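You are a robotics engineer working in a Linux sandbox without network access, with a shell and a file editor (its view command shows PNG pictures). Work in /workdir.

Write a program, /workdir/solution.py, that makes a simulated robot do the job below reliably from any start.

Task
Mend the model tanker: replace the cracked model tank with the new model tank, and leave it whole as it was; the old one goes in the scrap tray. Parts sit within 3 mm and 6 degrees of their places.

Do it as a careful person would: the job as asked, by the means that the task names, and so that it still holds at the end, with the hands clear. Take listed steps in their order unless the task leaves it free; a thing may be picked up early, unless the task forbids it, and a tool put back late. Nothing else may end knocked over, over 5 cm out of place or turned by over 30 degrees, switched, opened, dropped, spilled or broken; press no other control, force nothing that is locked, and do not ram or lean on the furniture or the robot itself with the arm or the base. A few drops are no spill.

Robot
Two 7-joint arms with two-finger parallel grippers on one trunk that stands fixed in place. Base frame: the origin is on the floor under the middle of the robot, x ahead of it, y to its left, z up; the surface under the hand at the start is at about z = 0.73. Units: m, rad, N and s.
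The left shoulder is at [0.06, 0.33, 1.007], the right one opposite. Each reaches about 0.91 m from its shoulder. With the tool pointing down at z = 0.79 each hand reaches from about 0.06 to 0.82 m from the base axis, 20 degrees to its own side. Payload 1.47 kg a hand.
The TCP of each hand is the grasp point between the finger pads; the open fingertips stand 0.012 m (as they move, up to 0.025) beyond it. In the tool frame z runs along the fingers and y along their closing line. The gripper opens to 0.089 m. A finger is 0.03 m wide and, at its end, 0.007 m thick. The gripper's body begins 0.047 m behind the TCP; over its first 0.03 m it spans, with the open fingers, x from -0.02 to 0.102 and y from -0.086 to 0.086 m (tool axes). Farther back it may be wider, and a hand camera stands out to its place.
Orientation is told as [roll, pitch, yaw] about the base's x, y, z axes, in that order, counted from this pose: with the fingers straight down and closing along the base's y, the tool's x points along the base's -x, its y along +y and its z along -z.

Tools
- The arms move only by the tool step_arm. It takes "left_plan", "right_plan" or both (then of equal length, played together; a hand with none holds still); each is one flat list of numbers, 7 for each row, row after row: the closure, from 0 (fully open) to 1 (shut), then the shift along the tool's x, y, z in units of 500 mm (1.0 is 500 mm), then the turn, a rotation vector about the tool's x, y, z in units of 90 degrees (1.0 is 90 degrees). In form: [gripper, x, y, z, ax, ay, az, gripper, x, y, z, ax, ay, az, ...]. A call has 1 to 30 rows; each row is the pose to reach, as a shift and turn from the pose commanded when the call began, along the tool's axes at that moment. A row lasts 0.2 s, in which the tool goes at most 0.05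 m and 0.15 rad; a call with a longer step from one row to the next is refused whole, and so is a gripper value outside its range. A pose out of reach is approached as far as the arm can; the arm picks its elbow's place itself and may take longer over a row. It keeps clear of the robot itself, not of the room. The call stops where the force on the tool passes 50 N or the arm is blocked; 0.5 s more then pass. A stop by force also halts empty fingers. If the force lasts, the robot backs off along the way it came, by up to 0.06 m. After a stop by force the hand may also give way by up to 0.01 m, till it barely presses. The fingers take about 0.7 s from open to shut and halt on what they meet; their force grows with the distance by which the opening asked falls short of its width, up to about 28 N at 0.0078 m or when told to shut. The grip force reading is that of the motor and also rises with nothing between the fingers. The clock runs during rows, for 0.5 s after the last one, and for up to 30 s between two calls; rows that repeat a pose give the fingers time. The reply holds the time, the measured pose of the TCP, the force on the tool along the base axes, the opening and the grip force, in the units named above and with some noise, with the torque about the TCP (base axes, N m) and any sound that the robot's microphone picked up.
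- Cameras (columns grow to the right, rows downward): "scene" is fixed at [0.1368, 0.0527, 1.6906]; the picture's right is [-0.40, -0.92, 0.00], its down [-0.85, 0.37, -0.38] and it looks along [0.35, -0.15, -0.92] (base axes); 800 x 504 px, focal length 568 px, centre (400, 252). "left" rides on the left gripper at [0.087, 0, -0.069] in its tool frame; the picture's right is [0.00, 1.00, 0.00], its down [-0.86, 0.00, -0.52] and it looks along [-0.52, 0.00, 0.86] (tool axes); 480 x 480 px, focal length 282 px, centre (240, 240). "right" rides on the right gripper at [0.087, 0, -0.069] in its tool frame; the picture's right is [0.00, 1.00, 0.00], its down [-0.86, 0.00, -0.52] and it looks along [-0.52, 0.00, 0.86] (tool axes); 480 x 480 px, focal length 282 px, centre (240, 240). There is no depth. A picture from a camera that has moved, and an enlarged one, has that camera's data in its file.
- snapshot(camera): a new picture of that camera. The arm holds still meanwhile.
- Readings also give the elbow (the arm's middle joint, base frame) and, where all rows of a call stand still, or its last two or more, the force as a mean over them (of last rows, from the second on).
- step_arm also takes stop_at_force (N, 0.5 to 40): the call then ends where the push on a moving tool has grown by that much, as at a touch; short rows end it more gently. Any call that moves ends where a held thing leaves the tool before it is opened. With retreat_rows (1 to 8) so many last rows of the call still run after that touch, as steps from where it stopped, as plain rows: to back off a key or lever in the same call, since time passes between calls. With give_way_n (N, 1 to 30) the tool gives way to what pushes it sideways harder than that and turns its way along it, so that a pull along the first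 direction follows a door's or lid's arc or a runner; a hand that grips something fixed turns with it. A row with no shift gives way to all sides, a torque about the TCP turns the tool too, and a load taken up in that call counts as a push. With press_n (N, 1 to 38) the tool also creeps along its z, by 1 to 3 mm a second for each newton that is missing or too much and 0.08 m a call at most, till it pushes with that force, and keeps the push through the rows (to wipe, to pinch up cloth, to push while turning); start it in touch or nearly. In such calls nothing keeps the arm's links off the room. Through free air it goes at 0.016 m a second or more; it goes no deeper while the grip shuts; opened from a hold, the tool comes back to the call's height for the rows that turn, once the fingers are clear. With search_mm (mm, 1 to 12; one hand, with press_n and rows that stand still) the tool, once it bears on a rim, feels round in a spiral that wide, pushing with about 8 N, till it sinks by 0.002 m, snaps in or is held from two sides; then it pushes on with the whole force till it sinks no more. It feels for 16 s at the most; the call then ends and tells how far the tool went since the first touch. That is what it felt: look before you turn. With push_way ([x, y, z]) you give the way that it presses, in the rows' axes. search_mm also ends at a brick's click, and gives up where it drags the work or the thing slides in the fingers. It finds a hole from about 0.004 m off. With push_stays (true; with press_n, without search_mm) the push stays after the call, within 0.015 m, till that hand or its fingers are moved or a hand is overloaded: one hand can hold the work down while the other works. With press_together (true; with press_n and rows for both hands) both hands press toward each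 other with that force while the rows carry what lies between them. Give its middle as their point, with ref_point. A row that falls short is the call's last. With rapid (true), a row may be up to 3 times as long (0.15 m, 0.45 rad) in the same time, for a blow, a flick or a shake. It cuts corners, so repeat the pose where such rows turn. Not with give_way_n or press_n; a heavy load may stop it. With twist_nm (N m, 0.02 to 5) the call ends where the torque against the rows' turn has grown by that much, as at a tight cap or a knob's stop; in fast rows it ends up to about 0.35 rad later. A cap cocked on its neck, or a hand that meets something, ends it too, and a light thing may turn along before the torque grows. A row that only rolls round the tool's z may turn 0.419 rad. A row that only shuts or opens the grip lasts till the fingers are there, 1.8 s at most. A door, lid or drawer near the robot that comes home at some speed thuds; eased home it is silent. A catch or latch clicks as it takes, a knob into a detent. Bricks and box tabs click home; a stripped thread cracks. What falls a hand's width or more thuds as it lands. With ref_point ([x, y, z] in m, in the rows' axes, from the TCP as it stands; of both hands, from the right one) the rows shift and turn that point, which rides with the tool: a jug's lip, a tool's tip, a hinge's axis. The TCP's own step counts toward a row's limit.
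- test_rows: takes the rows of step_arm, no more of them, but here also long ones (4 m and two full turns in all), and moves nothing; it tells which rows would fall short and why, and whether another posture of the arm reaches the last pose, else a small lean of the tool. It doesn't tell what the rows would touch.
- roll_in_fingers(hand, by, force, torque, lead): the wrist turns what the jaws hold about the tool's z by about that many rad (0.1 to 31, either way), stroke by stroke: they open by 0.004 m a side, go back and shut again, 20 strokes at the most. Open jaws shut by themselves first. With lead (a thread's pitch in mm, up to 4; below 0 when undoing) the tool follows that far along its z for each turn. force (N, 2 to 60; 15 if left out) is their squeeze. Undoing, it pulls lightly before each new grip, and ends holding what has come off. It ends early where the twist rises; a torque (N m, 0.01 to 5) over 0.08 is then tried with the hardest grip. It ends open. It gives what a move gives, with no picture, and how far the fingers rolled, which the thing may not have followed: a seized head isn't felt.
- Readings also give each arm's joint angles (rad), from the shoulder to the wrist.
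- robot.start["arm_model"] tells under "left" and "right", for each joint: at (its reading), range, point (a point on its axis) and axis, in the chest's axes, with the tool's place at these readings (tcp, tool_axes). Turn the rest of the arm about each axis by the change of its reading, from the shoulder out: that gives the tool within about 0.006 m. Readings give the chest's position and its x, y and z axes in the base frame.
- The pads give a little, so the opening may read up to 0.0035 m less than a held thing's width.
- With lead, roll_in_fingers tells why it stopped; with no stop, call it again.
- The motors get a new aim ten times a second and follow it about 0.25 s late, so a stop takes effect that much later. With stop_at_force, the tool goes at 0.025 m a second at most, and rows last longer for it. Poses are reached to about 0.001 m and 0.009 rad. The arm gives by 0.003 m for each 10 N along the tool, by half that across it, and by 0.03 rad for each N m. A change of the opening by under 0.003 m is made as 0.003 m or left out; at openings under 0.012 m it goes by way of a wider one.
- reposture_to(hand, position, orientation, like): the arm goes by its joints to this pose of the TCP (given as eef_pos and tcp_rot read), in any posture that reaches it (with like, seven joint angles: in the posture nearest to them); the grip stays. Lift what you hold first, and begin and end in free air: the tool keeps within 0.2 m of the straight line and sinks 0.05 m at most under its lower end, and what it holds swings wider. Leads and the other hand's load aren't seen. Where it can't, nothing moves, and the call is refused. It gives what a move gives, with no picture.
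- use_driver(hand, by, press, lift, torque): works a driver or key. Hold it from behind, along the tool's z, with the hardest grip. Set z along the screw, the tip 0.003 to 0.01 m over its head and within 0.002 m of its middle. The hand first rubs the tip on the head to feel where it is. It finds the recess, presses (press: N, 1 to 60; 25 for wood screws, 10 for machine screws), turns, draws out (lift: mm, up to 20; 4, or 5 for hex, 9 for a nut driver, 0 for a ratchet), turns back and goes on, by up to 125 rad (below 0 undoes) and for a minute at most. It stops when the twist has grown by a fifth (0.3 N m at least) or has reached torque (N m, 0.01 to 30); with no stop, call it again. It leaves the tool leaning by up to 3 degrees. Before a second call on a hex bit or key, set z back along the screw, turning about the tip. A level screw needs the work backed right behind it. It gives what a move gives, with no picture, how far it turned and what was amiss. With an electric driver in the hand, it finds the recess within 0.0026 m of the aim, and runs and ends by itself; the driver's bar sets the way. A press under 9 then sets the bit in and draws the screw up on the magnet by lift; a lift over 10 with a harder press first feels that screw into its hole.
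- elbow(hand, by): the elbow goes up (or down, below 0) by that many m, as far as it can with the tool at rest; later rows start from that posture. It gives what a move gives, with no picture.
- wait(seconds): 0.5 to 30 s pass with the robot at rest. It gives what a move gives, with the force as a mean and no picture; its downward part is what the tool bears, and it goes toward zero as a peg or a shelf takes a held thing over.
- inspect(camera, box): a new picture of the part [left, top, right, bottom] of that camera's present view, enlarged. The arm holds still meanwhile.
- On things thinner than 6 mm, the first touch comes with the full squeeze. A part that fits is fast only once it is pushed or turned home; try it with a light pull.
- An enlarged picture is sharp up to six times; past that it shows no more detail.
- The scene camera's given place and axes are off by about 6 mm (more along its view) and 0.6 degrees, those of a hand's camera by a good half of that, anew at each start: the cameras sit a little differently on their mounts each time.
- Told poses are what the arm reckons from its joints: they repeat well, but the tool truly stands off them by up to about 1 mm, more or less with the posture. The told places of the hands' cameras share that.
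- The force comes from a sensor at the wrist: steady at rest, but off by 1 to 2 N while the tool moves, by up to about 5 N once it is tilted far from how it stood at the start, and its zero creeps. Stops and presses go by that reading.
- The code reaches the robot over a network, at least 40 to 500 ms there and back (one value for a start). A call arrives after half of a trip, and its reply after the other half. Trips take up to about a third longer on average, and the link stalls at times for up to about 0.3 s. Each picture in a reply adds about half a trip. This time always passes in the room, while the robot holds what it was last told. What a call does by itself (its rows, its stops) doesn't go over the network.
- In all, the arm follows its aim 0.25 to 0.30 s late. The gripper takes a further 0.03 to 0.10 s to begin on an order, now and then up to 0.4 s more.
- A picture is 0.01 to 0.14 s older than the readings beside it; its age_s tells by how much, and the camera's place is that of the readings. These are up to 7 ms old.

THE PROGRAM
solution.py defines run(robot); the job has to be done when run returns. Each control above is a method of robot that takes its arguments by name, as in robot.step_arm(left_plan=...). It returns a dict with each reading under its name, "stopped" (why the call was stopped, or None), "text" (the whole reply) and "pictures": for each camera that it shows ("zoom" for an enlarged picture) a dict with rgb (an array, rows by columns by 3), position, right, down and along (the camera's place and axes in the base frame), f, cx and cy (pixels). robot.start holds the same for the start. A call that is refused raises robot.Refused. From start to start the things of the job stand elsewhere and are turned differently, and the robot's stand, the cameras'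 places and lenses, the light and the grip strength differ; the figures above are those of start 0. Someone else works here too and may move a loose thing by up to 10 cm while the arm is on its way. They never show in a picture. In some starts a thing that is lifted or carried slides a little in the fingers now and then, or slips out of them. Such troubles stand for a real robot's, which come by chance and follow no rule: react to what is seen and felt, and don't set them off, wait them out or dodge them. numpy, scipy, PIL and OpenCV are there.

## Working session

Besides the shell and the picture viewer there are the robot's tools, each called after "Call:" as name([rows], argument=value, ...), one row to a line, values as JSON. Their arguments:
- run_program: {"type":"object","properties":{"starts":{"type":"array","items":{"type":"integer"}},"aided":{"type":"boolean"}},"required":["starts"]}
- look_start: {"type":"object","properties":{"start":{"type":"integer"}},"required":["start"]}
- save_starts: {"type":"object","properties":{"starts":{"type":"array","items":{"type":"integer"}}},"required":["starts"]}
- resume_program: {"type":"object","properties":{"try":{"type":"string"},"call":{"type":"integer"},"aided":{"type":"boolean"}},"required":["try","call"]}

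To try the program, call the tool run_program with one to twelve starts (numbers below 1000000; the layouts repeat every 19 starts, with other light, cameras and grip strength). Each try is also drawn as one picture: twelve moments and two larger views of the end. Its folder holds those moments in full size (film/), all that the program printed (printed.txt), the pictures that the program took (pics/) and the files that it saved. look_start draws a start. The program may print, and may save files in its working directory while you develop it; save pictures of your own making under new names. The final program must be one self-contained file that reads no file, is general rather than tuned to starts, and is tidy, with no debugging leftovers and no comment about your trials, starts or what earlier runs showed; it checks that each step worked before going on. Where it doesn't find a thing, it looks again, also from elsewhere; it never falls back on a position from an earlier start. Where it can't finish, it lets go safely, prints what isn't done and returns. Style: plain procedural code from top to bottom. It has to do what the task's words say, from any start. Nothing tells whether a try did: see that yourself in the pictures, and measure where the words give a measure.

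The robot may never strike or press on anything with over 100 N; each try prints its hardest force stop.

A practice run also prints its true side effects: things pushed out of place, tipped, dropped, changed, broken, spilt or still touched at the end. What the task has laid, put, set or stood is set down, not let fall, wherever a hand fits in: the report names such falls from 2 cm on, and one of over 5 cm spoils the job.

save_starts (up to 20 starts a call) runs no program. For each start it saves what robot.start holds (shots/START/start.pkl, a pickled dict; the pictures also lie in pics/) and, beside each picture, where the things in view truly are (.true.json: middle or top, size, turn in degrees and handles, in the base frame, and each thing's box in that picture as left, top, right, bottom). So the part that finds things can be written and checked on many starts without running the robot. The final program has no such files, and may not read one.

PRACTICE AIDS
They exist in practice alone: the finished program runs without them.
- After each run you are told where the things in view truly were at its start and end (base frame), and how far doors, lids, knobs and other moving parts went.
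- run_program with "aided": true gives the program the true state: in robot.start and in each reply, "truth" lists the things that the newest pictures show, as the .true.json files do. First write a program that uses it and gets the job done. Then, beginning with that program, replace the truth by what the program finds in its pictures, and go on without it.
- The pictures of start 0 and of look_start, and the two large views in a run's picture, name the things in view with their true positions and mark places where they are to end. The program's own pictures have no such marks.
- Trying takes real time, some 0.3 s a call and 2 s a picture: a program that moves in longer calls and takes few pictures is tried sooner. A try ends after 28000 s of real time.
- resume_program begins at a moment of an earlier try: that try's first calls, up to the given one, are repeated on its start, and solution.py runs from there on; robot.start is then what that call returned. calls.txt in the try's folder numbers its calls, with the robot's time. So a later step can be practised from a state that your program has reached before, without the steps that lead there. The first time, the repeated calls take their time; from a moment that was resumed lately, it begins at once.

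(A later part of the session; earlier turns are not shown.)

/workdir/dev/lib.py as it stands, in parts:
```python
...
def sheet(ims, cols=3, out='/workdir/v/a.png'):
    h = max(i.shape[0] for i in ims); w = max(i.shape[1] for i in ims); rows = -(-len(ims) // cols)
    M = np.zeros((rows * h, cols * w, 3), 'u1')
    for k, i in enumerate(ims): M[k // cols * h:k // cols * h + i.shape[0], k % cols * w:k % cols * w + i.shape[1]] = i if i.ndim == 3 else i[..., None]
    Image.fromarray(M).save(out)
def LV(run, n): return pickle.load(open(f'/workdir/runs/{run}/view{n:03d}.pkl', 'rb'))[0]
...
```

Call:
run_program(starts=[6,7,8,9,10,11,14,15,16,17,18,19], aided=true)

```text
start 6: the program ran to its end; ended at 564 s after 324 calls; force stops 0; side effects: none; picture: runs/018_start6/film.png
truly, at the start (base frame, m): model tanker chassis middle [0.694, 0.0, 0.79], turned -108.0 degrees; new model tank middle [0.722, 0.216, 0.766], turned -19.0 degrees; tanker ladder middle [0.688, -0.017, 0.842], turned -108.0 degrees; model tank strap middle [0.7, 0.017, 0.814], turned -108.0 degrees; model tank strap middle [0.677, -0.052, 0.814], turned -108.0 degrees; cracked model tank middle [0.688, -0.017, 0.81], turned -108.0 degrees; scrap tin top [0.638, -0.253, 0.743], turned -89.0 degrees; scrap tray middle [0.638, -0.253, 0.751], turned -89.0 degrees; tanker project board middle [0.644, 0.007, 0.739], turned -89.0 degrees
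truly, at the end (base frame, m): model tanker chassis middle [0.693, -0.003, 0.79], turned -108.0 degrees; new model tank middle [0.688, -0.019, 0.81], turned 72.0 degrees; tanker ladder middle [0.687, -0.019, 0.842], turned -108.0 degrees; model tank strap middle [0.699, 0.014, 0.814], turned -108.0 degrees; model tank strap middle [0.676, -0.054, 0.814], turned -108.0 degrees; cracked model tank middle [0.638, -0.25, 0.769], turned 91.0 degrees; scrap tin top [0.638, -0.253, 0.743], turned -89.0 degrees; scrap tray middle [0.638, -0.253, 0.751], turned -89.0 degrees
Trouble: not found: chassis, scrap tray
Trouble: stopped in row 2 (right hand): the arm was blocked; the commanded pose is now the measured one
The tanker is mended.

start 7: the program ran to its end; ended at 310 s after 143 calls; force stops 0; side effects: none; picture: runs/018_start7/film.png
truly, at the start (base frame, m): model tanker chassis middle [0.671, -0.053, 0.79], turned -91.0 degrees; new model tank middle [0.698, 0.194, 0.765], turned -16.0 degrees; tanker ladder middle [0.67, -0.071, 0.842], turned -91.0 degrees; model tank strap middle [0.671, -0.035, 0.814], turned -91.0 degrees; model tank strap middle [0.669, -0.107, 0.814], turned -91.0 degrees; cracked model tank middle [0.67, -0.071, 0.81], turned -91.0 degrees; scrap tin top [0.641, -0.348, 0.743], turned -88.0 degrees; scrap tray middle [0.641, -0.348, 0.751], turned -88.0 degrees
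truly, at the end (base frame, m): model tanker chassis middle [0.67, -0.052, 0.79], turned -91.0 degrees; new model tank middle [0.669, -0.071, 0.81], turned -91.0 degrees; tanker ladder middle [0.537, -0.001, 0.744], turned 89.0 degrees; model tank strap middle [0.542, 0.071, 0.752], turned 105.0 degrees; model tank strap middle [0.623, -0.213, 0.746], turned 176.0 degrees; cracked model tank middle [0.64, -0.345, 0.769], turned 93.0 degrees; scrap tin top [0.641, -0.348, 0.743], turned -88.0 degrees; scrap tray middle [0.641, -0.348, 0.751], turned -88.0 degrees; tanker project board middle [0.64, -0.087, 0.739], turned -88.0 degrees
Trouble: the rear strap slipped out of the fingers
Trouble: not found: rear strap
Trouble: not found: rear strap
Trouble: the front strap slipped out of the fingers
Trouble: not found: front strap, rear strap
Trouble: not found: front strap, rear strap
Trouble: not found: rear strap
Trouble: not found: front strap, rear strap
Not in place: front strap, rear strap, ladder

start 8: the program ran to its end; ended at 344 s after 197 calls; force stops 0; side effects: none; picture: runs/018_start8/film.png
truly, at the start (base frame, m): model tanker chassis middle [0.526, -0.15, 0.79], turned -102.0 degrees; new model tank middle [0.578, 0.125, 0.765], turned -148.0 degrees; tanker ladder middle [0.522, -0.168, 0.842], turned -102.0 degrees; model tank strap middle [0.53, -0.133, 0.814], turned -102.0 degrees; model tank strap middle [0.514, -0.203, 0.814], turned -102.0 degrees; cracked model tank middle [0.522, -0.168, 0.81], turned -102.0 degrees; scrap tin top [0.563, -0.403, 0.743], turned -87.0 degrees; scrap tray middle [0.563, -0.403, 0.751], turned -87.0 degrees; tanker project board middle [0.559, -0.142, 0.739], turned -87.0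 degrees
truly, at the end (base frame, m): model tanker chassis middle [0.525, -0.151, 0.79], turned -103.0 degrees; new model tank middle [0.521, -0.169, 0.81], turned 77.0 degrees; tanker ladder middle [0.521, -0.167, 0.842], turned -103.0 degrees; model tank strap middle [0.529, -0.133, 0.814], turned -103.0 degrees; model tank strap middle [0.513, -0.203, 0.814], turned -103.0 degrees; cracked model tank middle [0.562, -0.4, 0.769], turned 93.0 degrees; scrap tin top [0.563, -0.403, 0.743], turned -87.0 degrees; scrap tray middle [0.563, -0.403, 0.751], turned -87.0 degrees; tanker project board middle [0.559, -0.142, 0.739], turned -87.0 degrees
The tanker is mended.

start 9: the program ran to its end; ended at 364 s after 201 calls; force stops 0; side effects: none; picture: runs/018_start9/film.png
truly, at the start (base frame, m): model tanker chassis middle [0.506, -0.042, 0.79], turned -99.0 degrees; new model tank middle [0.498, 0.213, 0.765], turned -118.0 degrees; tanker ladder middle [0.503, -0.06, 0.842], turned -99.0 degrees; model tank strap middle [0.509, -0.024, 0.814], turned -99.0 degrees; model tank strap middle [0.497, -0.095, 0.814], turned -99.0 degrees; cracked model tank middle [0.503, -0.06, 0.81], turned -99.0 degrees; scrap tin top [0.534, -0.292, 0.743], turned -86.0 degrees; scrap tray middle [0.534, -0.292, 0.751], turned -86.0 degrees; tanker project board middle [0.524, -0.032, 0.739], turned -86.0 degrees
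truly, at the end (base frame, m): model tanker chassis middle [0.505, -0.041, 0.79], turned -99.0 degrees; new model tank middle [0.503, -0.059, 0.81], turned 81.0 degrees; tanker ladder middle [0.503, -0.059, 0.842], turned -99.0 degrees; model tank strap middle [0.508, -0.023, 0.814], turned -99.0 degrees; model tank strap middle [0.497, -0.094, 0.814], turned -99.0 degrees; cracked model tank middle [0.534, -0.279, 0.769], turned 94.0 degrees; scrap tin top [0.534, -0.292, 0.743], turned -86.0 degrees; scrap tray middle [0.534, -0.292, 0.751], turned -86.0 degrees; tanker project board middle [0.524, -0.032, 0.739], turned -86.0 degrees
The tanker is mended.

start 10: the program ran to its end; ended at 363 s after 207 calls; force stops 0; side effects: none; picture: runs/018_start10/film.png
truly, at the start (base frame, m): model tanker chassis middle [0.527, 0.009, 0.79], turned -89.0 degrees; new model tank middle [0.458, 0.228, 0.765], turned -53.0 degrees; tanker ladder middle [0.527, -0.009, 0.842], turned -89.0 degrees; model tank strap middle [0.527, 0.027, 0.814], turned -89.0 degrees; model tank strap middle [0.528, -0.045, 0.814], turned -89.0 degrees; cracked model tank middle [0.527, -0.009, 0.81], turned -89.0 degrees; scrap tin top [0.452, -0.233, 0.743], turned -91.0 degrees; tanker project board middle [0.467, 0.027, 0.739], turned -91.0 degrees; scrap tray middle [0.452, -0.233, 0.751], turned -91.0 degrees; tanker leaflet middle [0.787, 0.117, 0.863], turned -87.0 degrees
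truly, at the end (base frame, m): model tanker chassis middle [0.527, 0.009, 0.79], turned -89.0 degrees; new model tank middle [0.528, -0.009, 0.81], turned -89.0 degrees; tanker ladder middle [0.528, -0.009, 0.842], turned -89.0 degrees; model tank strap middle [0.527, 0.027, 0.814], turned -89.0 degrees; model tank strap middle [0.528, -0.045, 0.814], turned -89.0 degrees; cracked model tank middle [0.451, -0.231, 0.769], turned 89.0 degrees; scrap tray middle [0.452, -0.233, 0.751], turned -91.0 degrees
The tanker is mended.

start 11: the program ran to its end; ended at 422 s after 210 calls; force stops 0; side effects: none; picture: runs/018_start11/film.png
truly, at the start (base frame, m): model tanker chassis middle [0.61, 0.026, 0.79], turned -100.0 degrees; new model tank middle [0.534, 0.32, 0.765], turned -115.0 degrees; tanker ladder middle [0.607, 0.008, 0.842], turned -100.0 degrees; model tank strap middle [0.613, 0.043, 0.814], turned -100.0 degrees; model tank strap middle [0.6, -0.028, 0.814], turned -100.0 degrees; cracked model tank middle [0.607, 0.008, 0.81], turned -100.0 degrees; scrap tin top [0.563, -0.246, 0.743], turned -88.0 degrees; tanker project board middle [0.563, 0.014, 0.739], turned -88.0 degrees; scrap tray middle [0.563, -0.246, 0.751], turned -88.0 degrees
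truly, at the end (base frame, m): model tanker chassis middle [0.609, 0.026, 0.79], turned -100.0 degrees; new model tank middle [0.606, 0.008, 0.81], turned -100.0 degrees; tanker ladder middle [0.606, 0.008, 0.842], turned -100.0 degrees; model tank strap middle [0.612, 0.044, 0.814], turned -100.0 degrees; model tank strap middle [0.599, -0.027, 0.814], turned -100.0 degrees; cracked model tank middle [0.564, -0.246, 0.769], turned 92.0 degrees; scrap tin top [0.563, -0.246, 0.743], turned -88.0 degrees; scrap tray middle [0.563, -0.246, 0.751], turned -88.0 degrees
The tanker is mended.

start 14: the program ran to its end; ended at 375 s after 202 calls; force stops 0; side effects: none; picture: runs/018_start14/film.png
truly, at the start (base frame, m): model tanker chassis middle [0.621, -0.015, 0.79], turned -70.0 degrees; new model tank middle [0.623, 0.244, 0.765], turned -147.0 degrees; tanker ladder middle [0.627, -0.032, 0.842], turned -70.0 degrees; model tank strap middle [0.615, 0.001, 0.814], turned -70.0 degrees; model tank strap middle [0.64, -0.066, 0.814], turned -70.0 degrees; cracked model tank middle [0.627, -0.032, 0.81], turned -70.0 degrees; scrap tin top [0.551, -0.262, 0.743], turned -94.0 degrees; scrap tray middle [0.551, -0.262, 0.751], turned -94.0 degrees; tanker project board middle [0.577, -0.003, 0.739], turned -94.0 degrees
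truly, at the end (base frame, m): model tanker chassis middle [0.621, -0.014, 0.79], turned -69.0 degrees; new model tank middle [0.627, -0.03, 0.81], turned 111.0 degrees; tanker ladder middle [0.627, -0.031, 0.842], turned -70.0 degrees; model tank strap middle [0.614, 0.003, 0.814], turned -69.0 degrees; model tank strap middle [0.639, -0.065, 0.814], turned -69.0 degrees; cracked model tank middle [0.551, -0.264, 0.769], turned -93.0 degrees; scrap tin top [0.551, -0.262, 0.743], turned -94.0 degrees; scrap tray middle [0.551, -0.262, 0.751], turned -94.0 degrees
The tanker is mended.

start 15: the program ran to its end; ended at 395 s after 218 calls; force stops 0; side effects: none; picture: runs/018_start15/film.png
truly, at the start (base frame, m): model tanker chassis middle [0.594, 0.002, 0.79], turned -103.0 degrees; new model tank middle [0.546, 0.243, 0.765], turned -108.0 degrees; tanker ladder middle [0.589, -0.016, 0.842], turned -103.0 degrees; model tank strap middle [0.598, 0.019, 0.814], turned -103.0 degrees; model tank strap middle [0.581, -0.051, 0.814], turned -103.0 degrees; cracked model tank middle [0.589, -0.016, 0.81], turned -103.0 degrees; scrap tin top [0.558, -0.281, 0.743], turned -89.0 degrees; tanker project board middle [0.565, -0.021, 0.739], turned -89.0 degrees; scrap tray middle [0.558, -0.281, 0.751], turned -89.0 degrees
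truly, at the end (base frame, m): model tanker chassis middle [0.593, 0.002, 0.79], turned -103.0 degrees; new model tank middle [0.589, -0.015, 0.81], turned 77.0 degrees; tanker ladder middle [0.589, -0.015, 0.842], turned -103.0 degrees; model tank strap middle [0.597, 0.02, 0.814], turned -103.0 degrees; model tank strap middle [0.581, -0.05, 0.814], turned -103.0 degrees; cracked model tank middle [0.558, -0.28, 0.769], turned 91.0 degrees; scrap tin top [0.558, -0.281, 0.743], turned -89.0 degrees; scrap tray middle [0.558, -0.281, 0.751], turned -89.0 degrees; tanker project board middle [0.565, -0.021, 0.739], turned -89.0 degrees
The tanker is mended.

start 16: the program ran to its end; ended at 173 s after 87 calls; force stops 0; side effects: none; picture: runs/018_start16/film.png
truly, at the start (base frame, m): model tanker chassis middle [0.491, -0.029, 0.79], turned -72.0 degrees; new model tank middle [0.513, 0.266, 0.765], turned 133.0 degrees; tanker ladder middle [0.497, -0.046, 0.842], turned -72.0 degrees; model tank strap middle [0.486, -0.011, 0.814], turned -72.0 degrees; model tank strap middle [0.508, -0.08, 0.814], turned -72.0 degrees; cracked model tank middle [0.497, -0.046, 0.81], turned -72.0 degrees; scrap tin top [0.507, -0.307, 0.743], turned -89.0 degrees; scrap tray middle [0.507, -0.307, 0.751], turned -89.0 degrees; tanker project board middle [0.511, -0.047, 0.739], turned -89.0 degrees
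truly, at the end (base frame, m): model tanker chassis middle [0.491, -0.028, 0.79], turned -72.0 degrees; new model tank middle [0.493, 0.188, 0.765], turned 132.0 degrees; tanker ladder middle [0.585, 0.069, 0.744], turned -72.0 degrees; model tank strap middle [0.441, 0.141, 0.769], turned -72.0 degrees; model tank strap middle [0.609, -0.219, 0.769], turned 17.0 degrees; cracked model tank middle [0.507, -0.308, 0.769], turned -89.0 degrees; scrap tin top [0.507, -0.307, 0.743], turned -89.0 degrees; scrap tray middle [0.507, -0.307, 0.751], turned -89.0 degrees; tanker project board middle [0.511, -0.047, 0.739], turned -89.0 degrees
Trouble: no hand can move the new tank
Trouble: no hand can move the new tank
Trouble: no hand can move the new tank
Trouble: no hand can move the new tank
Trouble: no hand can move the new tank
Trouble: no hand can move the new tank
Trouble: no hand can move the new tank
Trouble: no hand can move the new tank
Not in place: new tank, front strap, rear strap, ladder

start 17: the program ran to its end; ended at 400 s after 205 calls; force stops 0; side effects: none; picture: runs/018_start17/film.png
truly, at the start (base frame, m): model tanker chassis middle [0.661, -0.024, 0.79], turned -74.0 degrees; new model tank middle [0.693, 0.217, 0.765], turned 155.0 degrees; tanker ladder middle [0.666, -0.041, 0.842], turned -74.0 degrees; model tank strap middle [0.656, -0.007, 0.814], turned -74.0 degrees; model tank strap middle [0.676, -0.076, 0.814], turned -74.0 degrees; cracked model tank middle [0.666, -0.041, 0.81], turned -74.0 degrees; scrap tin top [0.682, -0.262, 0.743], turned -84.0 degrees; scrap tray middle [0.682, -0.262, 0.751], turned -84.0 degrees; tanker project board middle [0.664, -0.002, 0.739], turned -84.0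 degrees
truly, at the end (base frame, m): model tanker chassis middle [0.661, -0.025, 0.79], turned -74.0 degrees; new model tank middle [0.666, -0.042, 0.81], turned -74.0 degrees; tanker ladder middle [0.666, -0.042, 0.842], turned -74.0 degrees; model tank strap middle [0.656, -0.008, 0.814], turned -74.0 degrees; model tank strap middle [0.675, -0.077, 0.814], turned -74.0 degrees; cracked model tank middle [0.682, -0.26, 0.769], turned 96.0 degrees; scrap tin top [0.682, -0.262, 0.743], turned -84.0 degrees; scrap tray middle [0.682, -0.262, 0.751], turned -84.0 degrees
The tanker is mended.

start 18: the program ran to its end; ended at 440 s after 206 calls; force stops 0; side effects: none; picture: runs/018_start18/film.png
truly, at the start (base frame, m): model tanker chassis middle [0.59, -0.048, 0.79], turned -85.0 degrees; new model tank middle [0.491, 0.242, 0.765], turned 22.0 degrees; tanker ladder middle [0.591, -0.066, 0.842], turned -85.0 degrees; model tank strap middle [0.588, -0.03, 0.814], turned -85.0 degrees; model tank strap middle [0.594, -0.102, 0.814], turned -85.0 degrees; cracked model tank middle [0.591, -0.066, 0.81], turned -85.0 degrees; scrap tin top [0.512, -0.349, 0.743], turned -87.0 degrees; tanker project board middle [0.508, -0.089, 0.739], turned -87.0 degrees; scrap tray middle [0.512, -0.349, 0.751], turned -87.0 degrees
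truly, at the end (base frame, m): model tanker chassis middle [0.589, -0.049, 0.79], turned -85.0 degrees; new model tank middle [0.591, -0.067, 0.81], turned 95.0 degrees; tanker ladder middle [0.591, -0.067, 0.842], turned -85.0 degrees; model tank strap middle [0.588, -0.031, 0.814], turned -85.0 degrees; model tank strap middle [0.594, -0.103, 0.814], turned -85.0 degrees; cracked model tank middle [0.511, -0.347, 0.769], turned 93.0 degrees; scrap tin top [0.512, -0.349, 0.743], turned -87.0 degrees; scrap tray middle [0.512, -0.349, 0.751], turned -87.0 degrees; tanker project board middle [0.508, -0.089, 0.739], turned -87.0 degrees
The tanker is mended.

start 19: the program ran to its end; ended at 403 s after 207 calls; force stops 0; side effects: none; picture: runs/018_start19/film.png
truly, at the start (base frame, m): model tanker chassis middle [0.42, 0.02, 0.79], turned -87.0 degrees; new model tank middle [0.499, 0.227, 0.765], turned -35.0 degrees; tanker ladder middle [0.421, 0.002, 0.842], turned -87.0 degrees; model tank strap middle [0.419, 0.038, 0.814], turned -87.0 degrees; model tank strap middle [0.423, -0.034, 0.814], turned -87.0 degrees; cracked model tank middle [0.421, 0.002, 0.81], turned -87.0 degrees; scrap tin top [0.486, -0.278, 0.743], turned -91.0 degrees; scrap tray middle [0.486, -0.278, 0.751], turned -91.0 degrees; tanker project board middle [0.501, -0.019, 0.739], turned -91.0 degrees
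truly, at the end (base frame, m): model tanker chassis middle [0.42, 0.019, 0.79], turned -86.0 degrees; new model tank middle [0.422, 0.002, 0.81], turned 94.0 degrees; tanker ladder middle [0.422, 0.002, 0.842], turned -86.0 degrees; model tank strap middle [0.419, 0.037, 0.814], turned -86.0 degrees; model tank strap middle [0.424, -0.035, 0.814], turned -86.0 degrees; cracked model tank middle [0.486, -0.276, 0.769], turned 89.0 degrees; scrap tin top [0.486, -0.278, 0.743], turned -91.0 degrees; scrap tray middle [0.486, -0.278, 0.751], turned -91.0 degrees; tanker project board middle [0.501, -0.019, 0.739], turned -91.0 degrees
Trouble: the fingers did not close on the ladder
The tanker is mended.
```

```bash
cd /workdir; for k in 6 7 16 19; do dev/sum.sh 018_start$k | cut -c1-200; done; for k in 8 9 10 11 14 15 17 18; do dev/sum.sh 018_start$k | grep -oE "HOLD\[[^]]*\]|\{[^}]*\}|d[0-9.]+ d[0-9.]+|P[0-9.]+|BR" | tr '\n' ' '; echo; done
```

```text
== 018_start6
{chassis s0.25} !! not found: chassis, scrap tray {chassis s0.43} 
 15.2 ladder False R.2 R.1 st-0.1 pk 
 51.1 rear strap False R.2 <pop> <snap> p4.5:-5.0 BR p6:-9.1 p10:-12.3 p14:-14.5 p6:-13.9 p10:-16.8 <pop> p25:-0.3 R.2 st-0.6 pk 
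 146.2 front strap False R.2 p4.5:-5.9 BR p6:-8.5 <pop> p10:-1.1 p14:-0.2 R.1 st0.0 pk 
 221.8 cracked tank True R.2 R.1 st0.7 OK 2.3 -0.4 0.0 
 253.0 new tank True L.0 L.0 st-0.7 pk 
 284.1 new tank True R.2 R.2 d-0.8 OK -0.2 -0.5 -1.5 
 325.7 front strap True R.2 R.1 d0.4 !! stopped in row 2 (right hand): the arm was blocked; the commanded pose is now the measured one 
 383.4 front strap True R.4 p4.5:-0.4 p9:-0.3 R.4 d1.2 <snap> P26.1 OK 0.4 -0.3 0.8 
 445.2 rear strap True R.0 R.0 d1.2 <snap> P16.1 OK 0.3 -0.0 0.5 
 497.7 ladder True R.2 R.1 d5.7 d5.6 d-0.3 OK -0.1 -0.4 -0.1
== 018_start7

 12.3 ladder False R.0 R.0 st-0.4 pk 
 58.0 rear strap False R.0 <pop> p4.5:-0.1 p9:0.1 R.0 HOLD[4.5, 0.1, 13.0, 0.0, -0.2, 0.0] !! the rear strap slipped out of the fingers {chassis s0.38} {rear s0.21} !! not found: rear strap {rear s0.2
 106.0 front strap False L.2 <pop> p4.5:-0.1 p9:-0.1 HOLD[-2.8, -0.1, -4.9, -0.0, 1.1, 0.0] L.2 HOLD[0.1, 0.1, -7.0, -0.0, -0.1, -0.0] st-0.0 pk 
 150.8 cracked tank True R.0 R.0 st0.4 OK 0.5 0.7 0.1 
 191.0 new tank True L.4 L.4 L.4 d0.3 OK 0.4 0.2 0.5 
 240.2 front strap True R.2 R.2 !! the front strap slipped out of the fingers {chassis s0.42} {front s0.19} {rear s0.19} !! not found: front strap, rear strap {front s0.16} {rear s0.16} !! not found: 
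== 018_start16

 11.0 ladder False L.0 L.0 st-1.6 pk 
 54.5 rear strap False R.0 <pop> p4.5:-0.2 p9:-0.3 R.0 st-0.4 pk 
 89.1 front strap False L.0 <pop> p4.5:-0.2 p9:-0.3 L.0 st-1.3 pk 
 123.2 cracked tank True R.0 R.0 st0.6 OK 0.1 0.0 -0.2 
 156.6 new tank True L.0 {new s0.38} L.0 !! no hand can move the new tank 
 167.7 new tank True !! no hand can move the new tank 
 167.7 new tank True !! no hand can move the new tank 
 167.7 new tank True !! no hand can move the new tank 
 167.7 new tank True !! no hand can move the new tank 
 167.7 new tank True !! no hand can move the new tank 
 167.7 new tank True !! no hand can move the new tank 
 167.7 new tank True !! no hand can move the new tank
== 018_start19
{chassis s0.45} 
 11.3 ladder False L.0 HOLD[0.5, -0.0, -4.8, -0.0, -0.2, 0.0] L.0 st-0.9 pk 
 57.2 rear strap False R.0 <pop> p4.5:0.0 p9:-0.1 R.0 HOLD[-0.0, -0.1, -7.0, 0.0, 0.0, 0.0] st-0.9 pk 
 97.8 front strap False L.0 <pop> p4.5:-0.2 p9:0.0 L.0 st-0.8 pk 
 138.4 cracked tank True R.0 R.0 st0.4 OK 0.5 -0.2 0.0 
 176.5 new tank True L.0 L.0 HOLD[-0.0, 0.0, 5.2, -0.0, 0.0, -0.0] d-0.5 OK 0.1 -0.3 -1.2 
 219.5 front strap True L.0 L.0 d0.2 <snap> P15.8 OK 0.2 -0.1 -0.4 
 280.2 rear strap True R.0 R.0 HOLD[-0.7, -0.0, -5.5, 0.0, 1.0, -0.0] d1.3 <snap> P30.7 OK -0.0 0.2 0.7 
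 345.5 ladder True R.0 !! the fingers did not close on the ladder 
 355.5 ladder True R.0 R.0 R.0 d-0.1 OK -1.0 0.5 0.2
HOLD[-0.4, 0.0, -3.1, 0.0, -0.5, 0.0] P32.6 P35.1 
HOLD[0.4, -0.0, -2.0, 0.0, 0.3, 0.0] {scrap s0.44} HOLD[0.1, 0.1, 3.3, -0.0, -0.1, -0.1] HOLD[0.2, -0.0, -4.4, 0.0, -0.7, 0.0] P19.3 P27.0 
HOLD[0.1, 0.0, -2.6, 0.1, -0.1, 0.0] HOLD[-1.2, 0.1, -5.8, 0.0, 0.1, -0.0] P24.5 d7.7 d1.5 P19.6 
{rear s0.49} P24.7 P20.3 
P20.3 {rear s0.46} P30.7 
{cracked s0.38} HOLD[-0.1, 0.0, -2.3, 0.0, -0.1, -0.0] P29.3 {chassis s0.09} HOLD[0.0, 0.1, -4.3, -0.0, -0.5, 0.0] P26.4 
HOLD[0.7, 0.0, 3.0, -0.0, -1.4, -0.1] HOLD[-0.1, 0.1, -3.1, 0.0, 0.2, 0.0] P20.6 P30.7 
P18.2 HOLD[2.9, 0.0, -0.2, 0.0, -2.3, -0.0] HOLD[-2.5, 0.1, 0.1, -0.0, 2.7, 0.0] P26.3 
```

```bash
cd /workdir; grep -B6 -A1 "TROUBLE.*slipped" runs/018_start7/log.txt | cut -c1-330; grep -B10 -A12 "TROUBLE" runs/018_start19/log.txt | grep -v judge| cut -c1-200; cat runs/018_start7/truth.txt | cut -c1-330 | head -30
```

```text
  74.6 hold rear strap [0.77] [-0.32 -0.01  0.35  0.03 -0.06 -0.01]
  74.6 plan rear strap 6.5 right tilt 0.00 cam 1.0 to [ 560.  -170.   738.6   -1.2    0. ] None stretch [605, 458]
  80.7       c40 right [ 559.5 -169.7  848. ] off [0.  0.2 0.2] F [0.0, -0.1, 0.3] open 62.1 elb -0.255  
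  80.7 view 10 c41
  80.7 hold rear strap [0.5] [ 4.48  0.05 13.04  0.01 -0.25  0.02]
  83.2       c42 right [ 559.2 -169.7  846.8] off [ 4.1  0.2 67. ] F [-0.1, -0.2, 0.1] open 0.0 elb -0.2541  stopped in row 1 (right hand): the held thing left the tool
  83.2 TROUBLE the rear strap slipped out of the fingers
  87.6       c43 right [ 499.7 -229.8 1040.6] off [-0.3  0.2  0.6] F [0.3, 0.9, -2.0] open 0.0 elb -0.3549  
--
 259.3       c122 right [559.1 164.6 794.6] off [ 1.5 -0.4 -1.4] F [0.7, 0.1, -0.4] open 62.3 elb -0.1471  
 261.2       c123 right [559.  164.3 845.7] off [ 1.4 -0.7 -1.3] F [0.5, 0.1, -0.5] open 62.3 elb -0.1559  
 261.2 view 32 c124
 261.2 hold front strap [0.89] [-0.52 -0.04  0.14  0.03 -0.01 -0.01]
 261.2 plan front strap 0.5 right tilt 0.20 cam -1.0 to [670.  -36.  782.4 -91.5   0.1] chassis stretch [592, 591]
 265.4       c125 right [639.5  19.5 899.4] off [-30.5  57.4   9.6] F [0.6, 0.8, -0.8] open 0.0 elb -0.236  stopped in row 8 (right hand): the held thing left the tool
 265.4 TROUBLE the front strap slipped out of the fingers
 268.1       c126 right [ 498.9 -229.7 1040. ] off [-1.1  0.3  0. ] F [1.0, 1.1, -1.5] open 0.0 elb -0.328  
 345.5 ==== ladder True
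 345.5 plan ladder 0.0 right tilt 0.00 cam -1.0 to [421.2   2.1 836.2 -86.4   0.1] chassis stretch [527, 445]
 348.3       c177 right [560.2  -1.7 825.1] off [-0.4  0.3 -0.5] F [-0.3, -0.6, -0.1] open 46.1 elb -0.283  
 348.3 view 35 c178
 348.3 locate ladder 0.85 [560.9  -1.8 738.8 -86.5   0. ] ERR [-0.1  1.2 -0.3] yaw 0.5 tilt 0
 349.9       c179 right [561.2  -1.2 811. ] off [0.3 0.6 0.5] F [-0.2, -0.3, -0.3] open 46.1 elb -0.2819  
 352.7       c180 right [560.4  -1.6 765.2] off [-0.5  0.2 -0.3] F [-0.4, -0.6, 0.3] open 46.1 elb -0.2759  
 354.1       c181 right [560.4  -1.4 765.6] off [-0.5  0.4  0.1] F [-0.3, -0.5, 0.3] open 0.0 elb -0.2762  
 355.5       c182 right [560.4  -1.5 765.6] off [-0.5  0.3  0.1] F [-0.4, -0.5, 0.3] open 45.6 elb -0.2762  
 355.5 TROUBLE the fingers did not close on the ladder
 355.5 ==== ladder True
 355.5 plan ladder 0.0 right tilt 0.00 cam -1.0 to [421.2   2.1 836.2 -86.4   0.1] chassis stretch [527, 445]
 356.9       c183 right [560.7  -1.8 825.4] off [-0.2  0.  -0.1] F [-0.3, 0.0, -0.1] open 45.6 elb -0.2832  
 356.9 view 36 c184
 356.9 locate ladder 0.92 [619.2  -2.1 738.4 -83.9   0. ] ERR [ 0.2  0.9 -0.7] yaw 0.1 tilt 0
 356.9 plan ladder 0.0 right tilt 0.00 cam -1.0 to [421.2   2.1 836.2 -86.4   0.1] chassis stretch [576, 445]
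 359.2       c185 right [619.5  -2.1 824.5] off [ 0.3 -0.  -0.6] F [-0.2, -0.3, 0.1] open 45.6 elb -0.2673  
   0.0 c1 ed model tank [[670, -71, 810, -91, 0]] el tank strap [[671, -35, 814, -91, 0], [669, -107, 814, -91, 0]] anker chassis [[671, -53, 790, -91, 0]] ew model tank [[698, 194, 765, -16, 0]] scrap tray [[641, -348, 751, -88, 0]] tanker ladder [[670, -71, 842, -91, 0]]
  21.6 c14 ed model tank [[670, -71, 810, -91, 0]] el tank strap [[671, -35, 814, -91, 0], [669, -107, 814, -91, 0]] anker chassis [[671, -53, 790, -91, 0]] ew model tank [[698, 194, 765, -16, 0]] scrap tray [[641, -348, 751, -88, 0]] tanker ladder [[670, -71, 842, -91, 0]] anker leaflet [[977, -134, 863, -86, 0]]
  25.8 c17 ed model tank [[670, -71, 810, -91, 0]] el tank strap [[671, -35, 814, -91, 0], [669, -107, 814, -91, 0]] anker chassis [[671, -53, 790, -91, 0]] ew model tank [[698, 194, 765, -16, 0]] scrap tray [[641, -348, 751, -88, 0]] tanker ladder [[670, -71, 842, -91, 0]] anker leaflet [[977, -134, 863, -86, 0]]
  28.7 c18 ed model tank [[670, -71, 810, -91, 0]] el tank strap [[671, -35, 814, -91, 0], [669, -107, 814, -91, 0]] anker chassis [[671, -53, 790, -91, 0]] ew model tank [[698, 194, 765, -16, 0]] scrap tray [[641, -348, 751, -88, 0]] tanker ladder [[671, -71, 842, -91, 0]] anker leaflet [[977, -134, 863, -86, 0]]
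  30.2 c19 ed model tank [[670, -71, 810, -91, 0]] el tank strap [[671, -35, 814, -91, 0], [669, -107, 814, -91, 0]] anker chassis [[671, -53, 790, -91, 0]] ew model tank [[698, 194, 765, -16, 0]] scrap tray [[641, -348, 751, -88, 0]] tanker ladder [[670, -71, 852, -91, 0]] anker leaflet [[977, -134, 863, -86, 0]]
  32.5 c20 ed model tank [[670, -71, 810, -91, 0]] el tank strap [[671, -35, 814, -91, 0], [669, -107, 814, -91, 0]] anker chassis [[671, -53, 790, -91, 0]] ew model tank [[698, 194, 765, -16, 0]] scrap tray [[641, -348, 751, -88, 0]] tanker ladder [[670, -71, 902, -91, 0]] anker leaflet [[977, -134, 863, -86, 0]]
  34.4 c21 ed model tank [[670, -71, 810, -91, 0]] el tank strap [[671, -35, 814, -91, 0], [669, -107, 814, -91, 0]] anker chassis [[671, -53, 790, -91, 0]] ew model tank [[698, 194, 765, -16, 0]] scrap tray [[641, -348, 751, -88, 0]] tanker ladder [[670, -71, 903, -91, 0]] anker leaflet [[977, -134, 863, -86, 0]]
  34.4 c22 ed model tank [[670, -71, 810, -91, 0]] el tank strap [[671, -35, 814, -91, 0], [669, -107, 814, -91, 0]] anker chassis [[671, -53, 790, -91, 0]] ew model tank [[698, 194, 765, -16, 0]] scrap tray [[641, -348, 751, -88, 0]] tanker ladder [[542, -4, 863, 96, 0]]
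  44.0 c23 ed model tank [[670, -71, 810, -91, 0]] el tank strap [[671, -35, 814, -91, 0], [669, -107, 814, -91, 0]] anker chassis [[671, -53, 790, -91, 0]] ew model tank [[698, 194, 765, -16, 0]] scrap tray [[641, -348, 751, -88, 0]] tanker ladder [[538, -1, 806, 89, 0]]
  45.4 c24 ed model tank [[670, -71, 810, -91, 0]] el tank strap [[671, -35, 814, -91, 0], [669, -107, 814, -91, 0]] anker chassis [[671, -53, 790, -91, 0]] ew model tank [[698, 194, 765, -16, 0]] scrap tray [[641, -348, 751, -88, 0]] tanker ladder [[537, -2, 804, 89, 0]]
  45.4 c25 ed model tank [[670, -71, 810, -91, 0]] el tank strap [[671, -35, 814, -91, 0], [669, -107, 814, -91, 0]] anker chassis [[671, -53, 790, -91, 0]] ew model tank [[698, 194, 765, -16, 0]] scrap tray [[641, -348, 751, -88, 0]] tanker ladder [[537, -1, 750, 89, 0]]
  52.8 c26 ed model tank [[670, -71, 810, -91, 0]] el tank strap [[671, -35, 814, -91, 0], [669, -107, 814, -91, 0]] anker chassis [[671, -53, 790, -91, 0]] ew model tank [[698, 194, 765, -16, 0]] scrap tray [[641, -348, 751, -88, 0]] tanker ladder [[537, -1, 744, 89, 0]]
  58.0 c30 ed model tank [[670, -71, 810, -91, 0]] el tank strap [[671, -35, 814, -91, 0], [669, -107, 814, -91, 0]] anker chassis [[671, -53, 790, -91, 0]] ew model tank [[698, 194, 765, -16, 0]] scrap tray [[641, -348, 751, -88, 0]] tanker ladder [[537, -1, 744, 89, 0]] anker leaflet [[977, -134, 863, -86, 0]]
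  68.4 c35 ed model tank [[670, -71, 810, -91, 0]] el tank strap [[671, -35, 814, -91, 0], [669, -107, 818, -91, 0]] anker chassis [[670, -53, 790, -91, 0]] ew model tank [[698, 194, 765, -16, 0]] scrap tray [[641, -348, 751, -88, 0]] tanker ladder [[537, -1, 744, 89, 0]] anker leaflet [[977, -134, 863, -86, 0]]
  70.0 c36 ed model tank [[670, -71, 810, -91, 0]] el tank strap [[671, -35, 814, -91, 0], [669, -107, 823, -91, 0]] anker chassis [[670, -53, 790, -91, 0]] ew model tank [[698, 194, 765, -16, 0]] scrap tray [[641, -348, 751, -88, 0]] tanker ladder [[537, -1, 744, 89, 0]] anker leaflet [[977, -134, 863, -86, 0]]
  72.7 c38 ed model tank [[670, -71, 810, -91, 0]] el tank strap [[671, -35, 814, -91, 0], [670, -107, 873, -91, 0]] anker chassis [[670, -53, 790, -91, 0]] ew model tank [[698, 194, 765, -16, 0]] scrap tray [[641, -348, 751, -88, 0]] tanker ladder [[537, -1, 744, 89, 0]] anker leaflet [[977, -134, 863, -86, 0]]
  74.6 c40 ed model tank [[670, -71, 810, -91, 0]] el tank strap [[671, -35, 814, -91, 0], [582, -217, 776, 17, 76]] anker chassis [[670, -53, 790, -91, 0]] ew model tank [[698, 194, 765, -16, 0]] scrap tray [[641, -348, 751, -88, 0]] tanker ladder [[537, -1, 744, 89, 0]] anker leaflet [[977, -134, 863, -86, 0]]
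  80.7 c41 ed model tank [[670, -71, 810, -91, 0]] el tank strap [[671, -35, 814, -91, 0], [623, -213, 746, -170, 90]] anker chassis [[670, -53, 790, -91, 0]] ew model tank [[698, 194, 765, -16, 0]] scrap tray [[641, -348, 751, -88, 0]] tanker ladder [[537, -1, 744, 89, 0]] anker leaflet [[977, -134, 863, -86, 0]]
  83.2 c43 ed model tank [[670, -71, 810, -91, 0]] el tank strap [[671, -35, 814, -91, 0], [623, -213, 746, -170, 90]] anker chassis [[670, -53, 790, -91, 0]] ew model tank [[698, 194, 765, -16, 0]] scrap tray [[641, -348, 751, -88, 0]] tanker ladder [[537, -1, 744, 89, 0]]
  97.2 c48 ed model tank [[670, -71, 810, -91, 0]] el tank strap [[671, -35, 814, -91, 0], [623, -213, 746, -170, 90]] anker chassis [[670, -53, 790, -91, 0]] ew model tank [[698, 194, 765, -16, 0]] scrap tray [[641, -348, 751, -88, 0]] tanker ladder [[537, -1, 744, 89, 0]] anker leaflet [[977, -134, 863, -86, 0]]
 103.9 c52 ed model tank [[670, -71, 810, -91, 0]] el tank strap [[671, -35, 814, -91, 0], [623, -213, 746, -170, 90]] anker chassis [[670, -53, 790, -91, 0]] ew model tank [[698, 194, 765, -16, 0]] scrap tray [[641, -348, 751, -88, 0]] tanker ladder [[537, -1, 744, 89, 0]]
 114.8 c56 ed model tank [[670, -71, 810, -91, 0]] el tank strap [[671, -35, 814, -91, 0], [623, -213, 746, -170, 90]] anker chassis [[670, -53, 790, -91, 0]] ew model tank [[698, 194, 765, -16, 0]] scrap tray [[641, -348, 751, -88, 0]] tanker ladder [[537, -1, 744, 89, 0]] anker leaflet [[977, -134, 863, -86, 0]]
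 120.7 c57 ed model tank [[670, -71, 810, -91, 0]] el tank strap [[671, -35, 814, -91, 0], [623, -213, 746, -170, 90]] anker chassis [[670, -53, 790, -91, 0]] ew model tank [[698, 194, 765, -16, 0]] scrap tray [[641, -348, 751, -88, 0]] tanker ladder [[537, -1, 744, 89, 0]] anker leaflet [[977, -134, 863, -86, 0]]
 127.6 c61 ed model tank [[670, -70, 810, -91, 0]] el tank strap [[671, -35, 814, -91, 0], [623, -213, 746, -169, 90]] anker chassis [[671, -53, 790, -91, 0]] ew model tank [[698, 194, 765, -16, 0]] scrap tray [[641, -348, 751, -88, 0]] tanker ladder [[537, -1, 744, 89, 0]] anker leaflet [[977, -134, 863, -86, 0]]
 129.3 c62 ed model tank [[670, -70, 810, -92, 0]] el tank strap [[671, -34, 815, -92, 2], [623, -213, 746, -171, 90]] anker chassis [[670, -52, 790, -91, 0]] ew model tank [[698, 194, 765, -16, 0]] scrap tray [[641, -348, 751, -88, 0]] tanker ladder [[537, -1, 744, 89, 0]] anker leaflet [[977, -134, 863, -86, 0]]
 131.2 c63 ed model tank [[670, -70, 810, -92, 0]] el tank strap [[671, -34, 819, -92, 1], [623, -213, 746, -171, 90]] anker chassis [[670, -52, 790, -91, 0]] ew model tank [[698, 194, 765, -16, 0]] scrap tray [[641, -348, 751, -88, 0]] tanker ladder [[537, -1, 744, 89, 0]] anker leaflet [[977, -134, 863, -86, 0]]
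 133.9 c65 ed model tank [[670, -70, 810, -92, 0]] el tank strap [[670, -34, 870, -92, 1], [623, -213, 746, -171, 90]] anker chassis [[670, -52, 790, -91, 0]] ew model tank [[698, 194, 765, -16, 0]] scrap tray [[641, -348, 751, -88, 0]] tanker ladder [[537, -1, 744, 89, 0]] anker leaflet [[977, -134, 863, -86, 0]]
 135.8 c66 ed model tank [[670, -70, 810, -92, 0]] el tank strap [[671, -34, 871, -92, 1], [623, -213, 746, -171, 90]] anker chassis [[670, -52, 790, -91, 0]] ew model tank [[698, 194, 765, -16, 0]] scrap tray [[641, -348, 751, -88, 0]] tanker ladder [[537, -1, 744, 89, 0]] anker leaflet [[977, -134, 863, -86, 0]]
 135.8 c67 ed model tank [[670, -70, 810, -92, 0]] el tank strap [[560, 166, 823, -136, 1], [623, -213, 746, -171, 90]] anker chassis [[670, -52, 790, -91, 0]] ew model tank [[698, 194, 765, -16, 0]] scrap tray [[641, -348, 751, -88, 0]] tanker ladder [[537, -1, 744, 89, 0]]
 140.7 c68 ed model tank [[670, -70, 810, -92, 0]] el tank strap [[559, 166, 822, -136, 1], [623, -213, 746, -171, 90]] anker chassis [[670, -52, 790, -91, 0]] ew model tank [[698, 194, 765, -16, 0]] scrap tray [[641, -348, 751, -88, 0]] tanker ladder [[537, -1, 744, 89, 0]]
```

```bash
cd /workdir; grep -E "view|TROUBLE" runs/018_start7/log.txt | tail -14 | tr '\n' ';'; tail -1 runs/018_start7/truth.txt; python - <<'E'
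exec(open('/workdir/dev/lib.py').read())
ims = []
for n in (33, 34, 35, 36, 37, 38):
    v = LV('018_start7', n); ims.append(cv2.resize(v.rgb[:360], None, fx=1.4, fy=1.4, interpolation=cv2.INTER_CUBIC))
sheet(ims, 2)
E
```

```text
 261.2 view 32 c124; 265.4 TROUBLE the front strap slipped out of the fingers; 273.1 view 33 c128; 273.1 view 34 c129; 273.1 TROUBLE not found: front strap, rear strap; 281.2 view 35 c132; 281.2 view 36 c133; 281.2 TROUBLE not found: front strap, rear strap; 288.3 view 37 c136; 288.3 view 38 c137; 288.3 TROUBLE not found: rear strap; 295.8 view 39 c140; 295.8 view 40 c141; 295.8 TROUBLE not found: front strap, rear strap; 286.6 c135 ed model tank [[640, -345, 769, 93, 0]] el tank strap [[542, 71, 752, 105, 78], [623, -213, 746, 176, 90]] anker chassis [[670, -52, 790, -91, 0]] ew model tank [[669, -71, 810, -91, 0]] scrap tray [[641, -348, 751, -88, 0]] tanker ladder [[537, -1, 744, 89, 0]]
```

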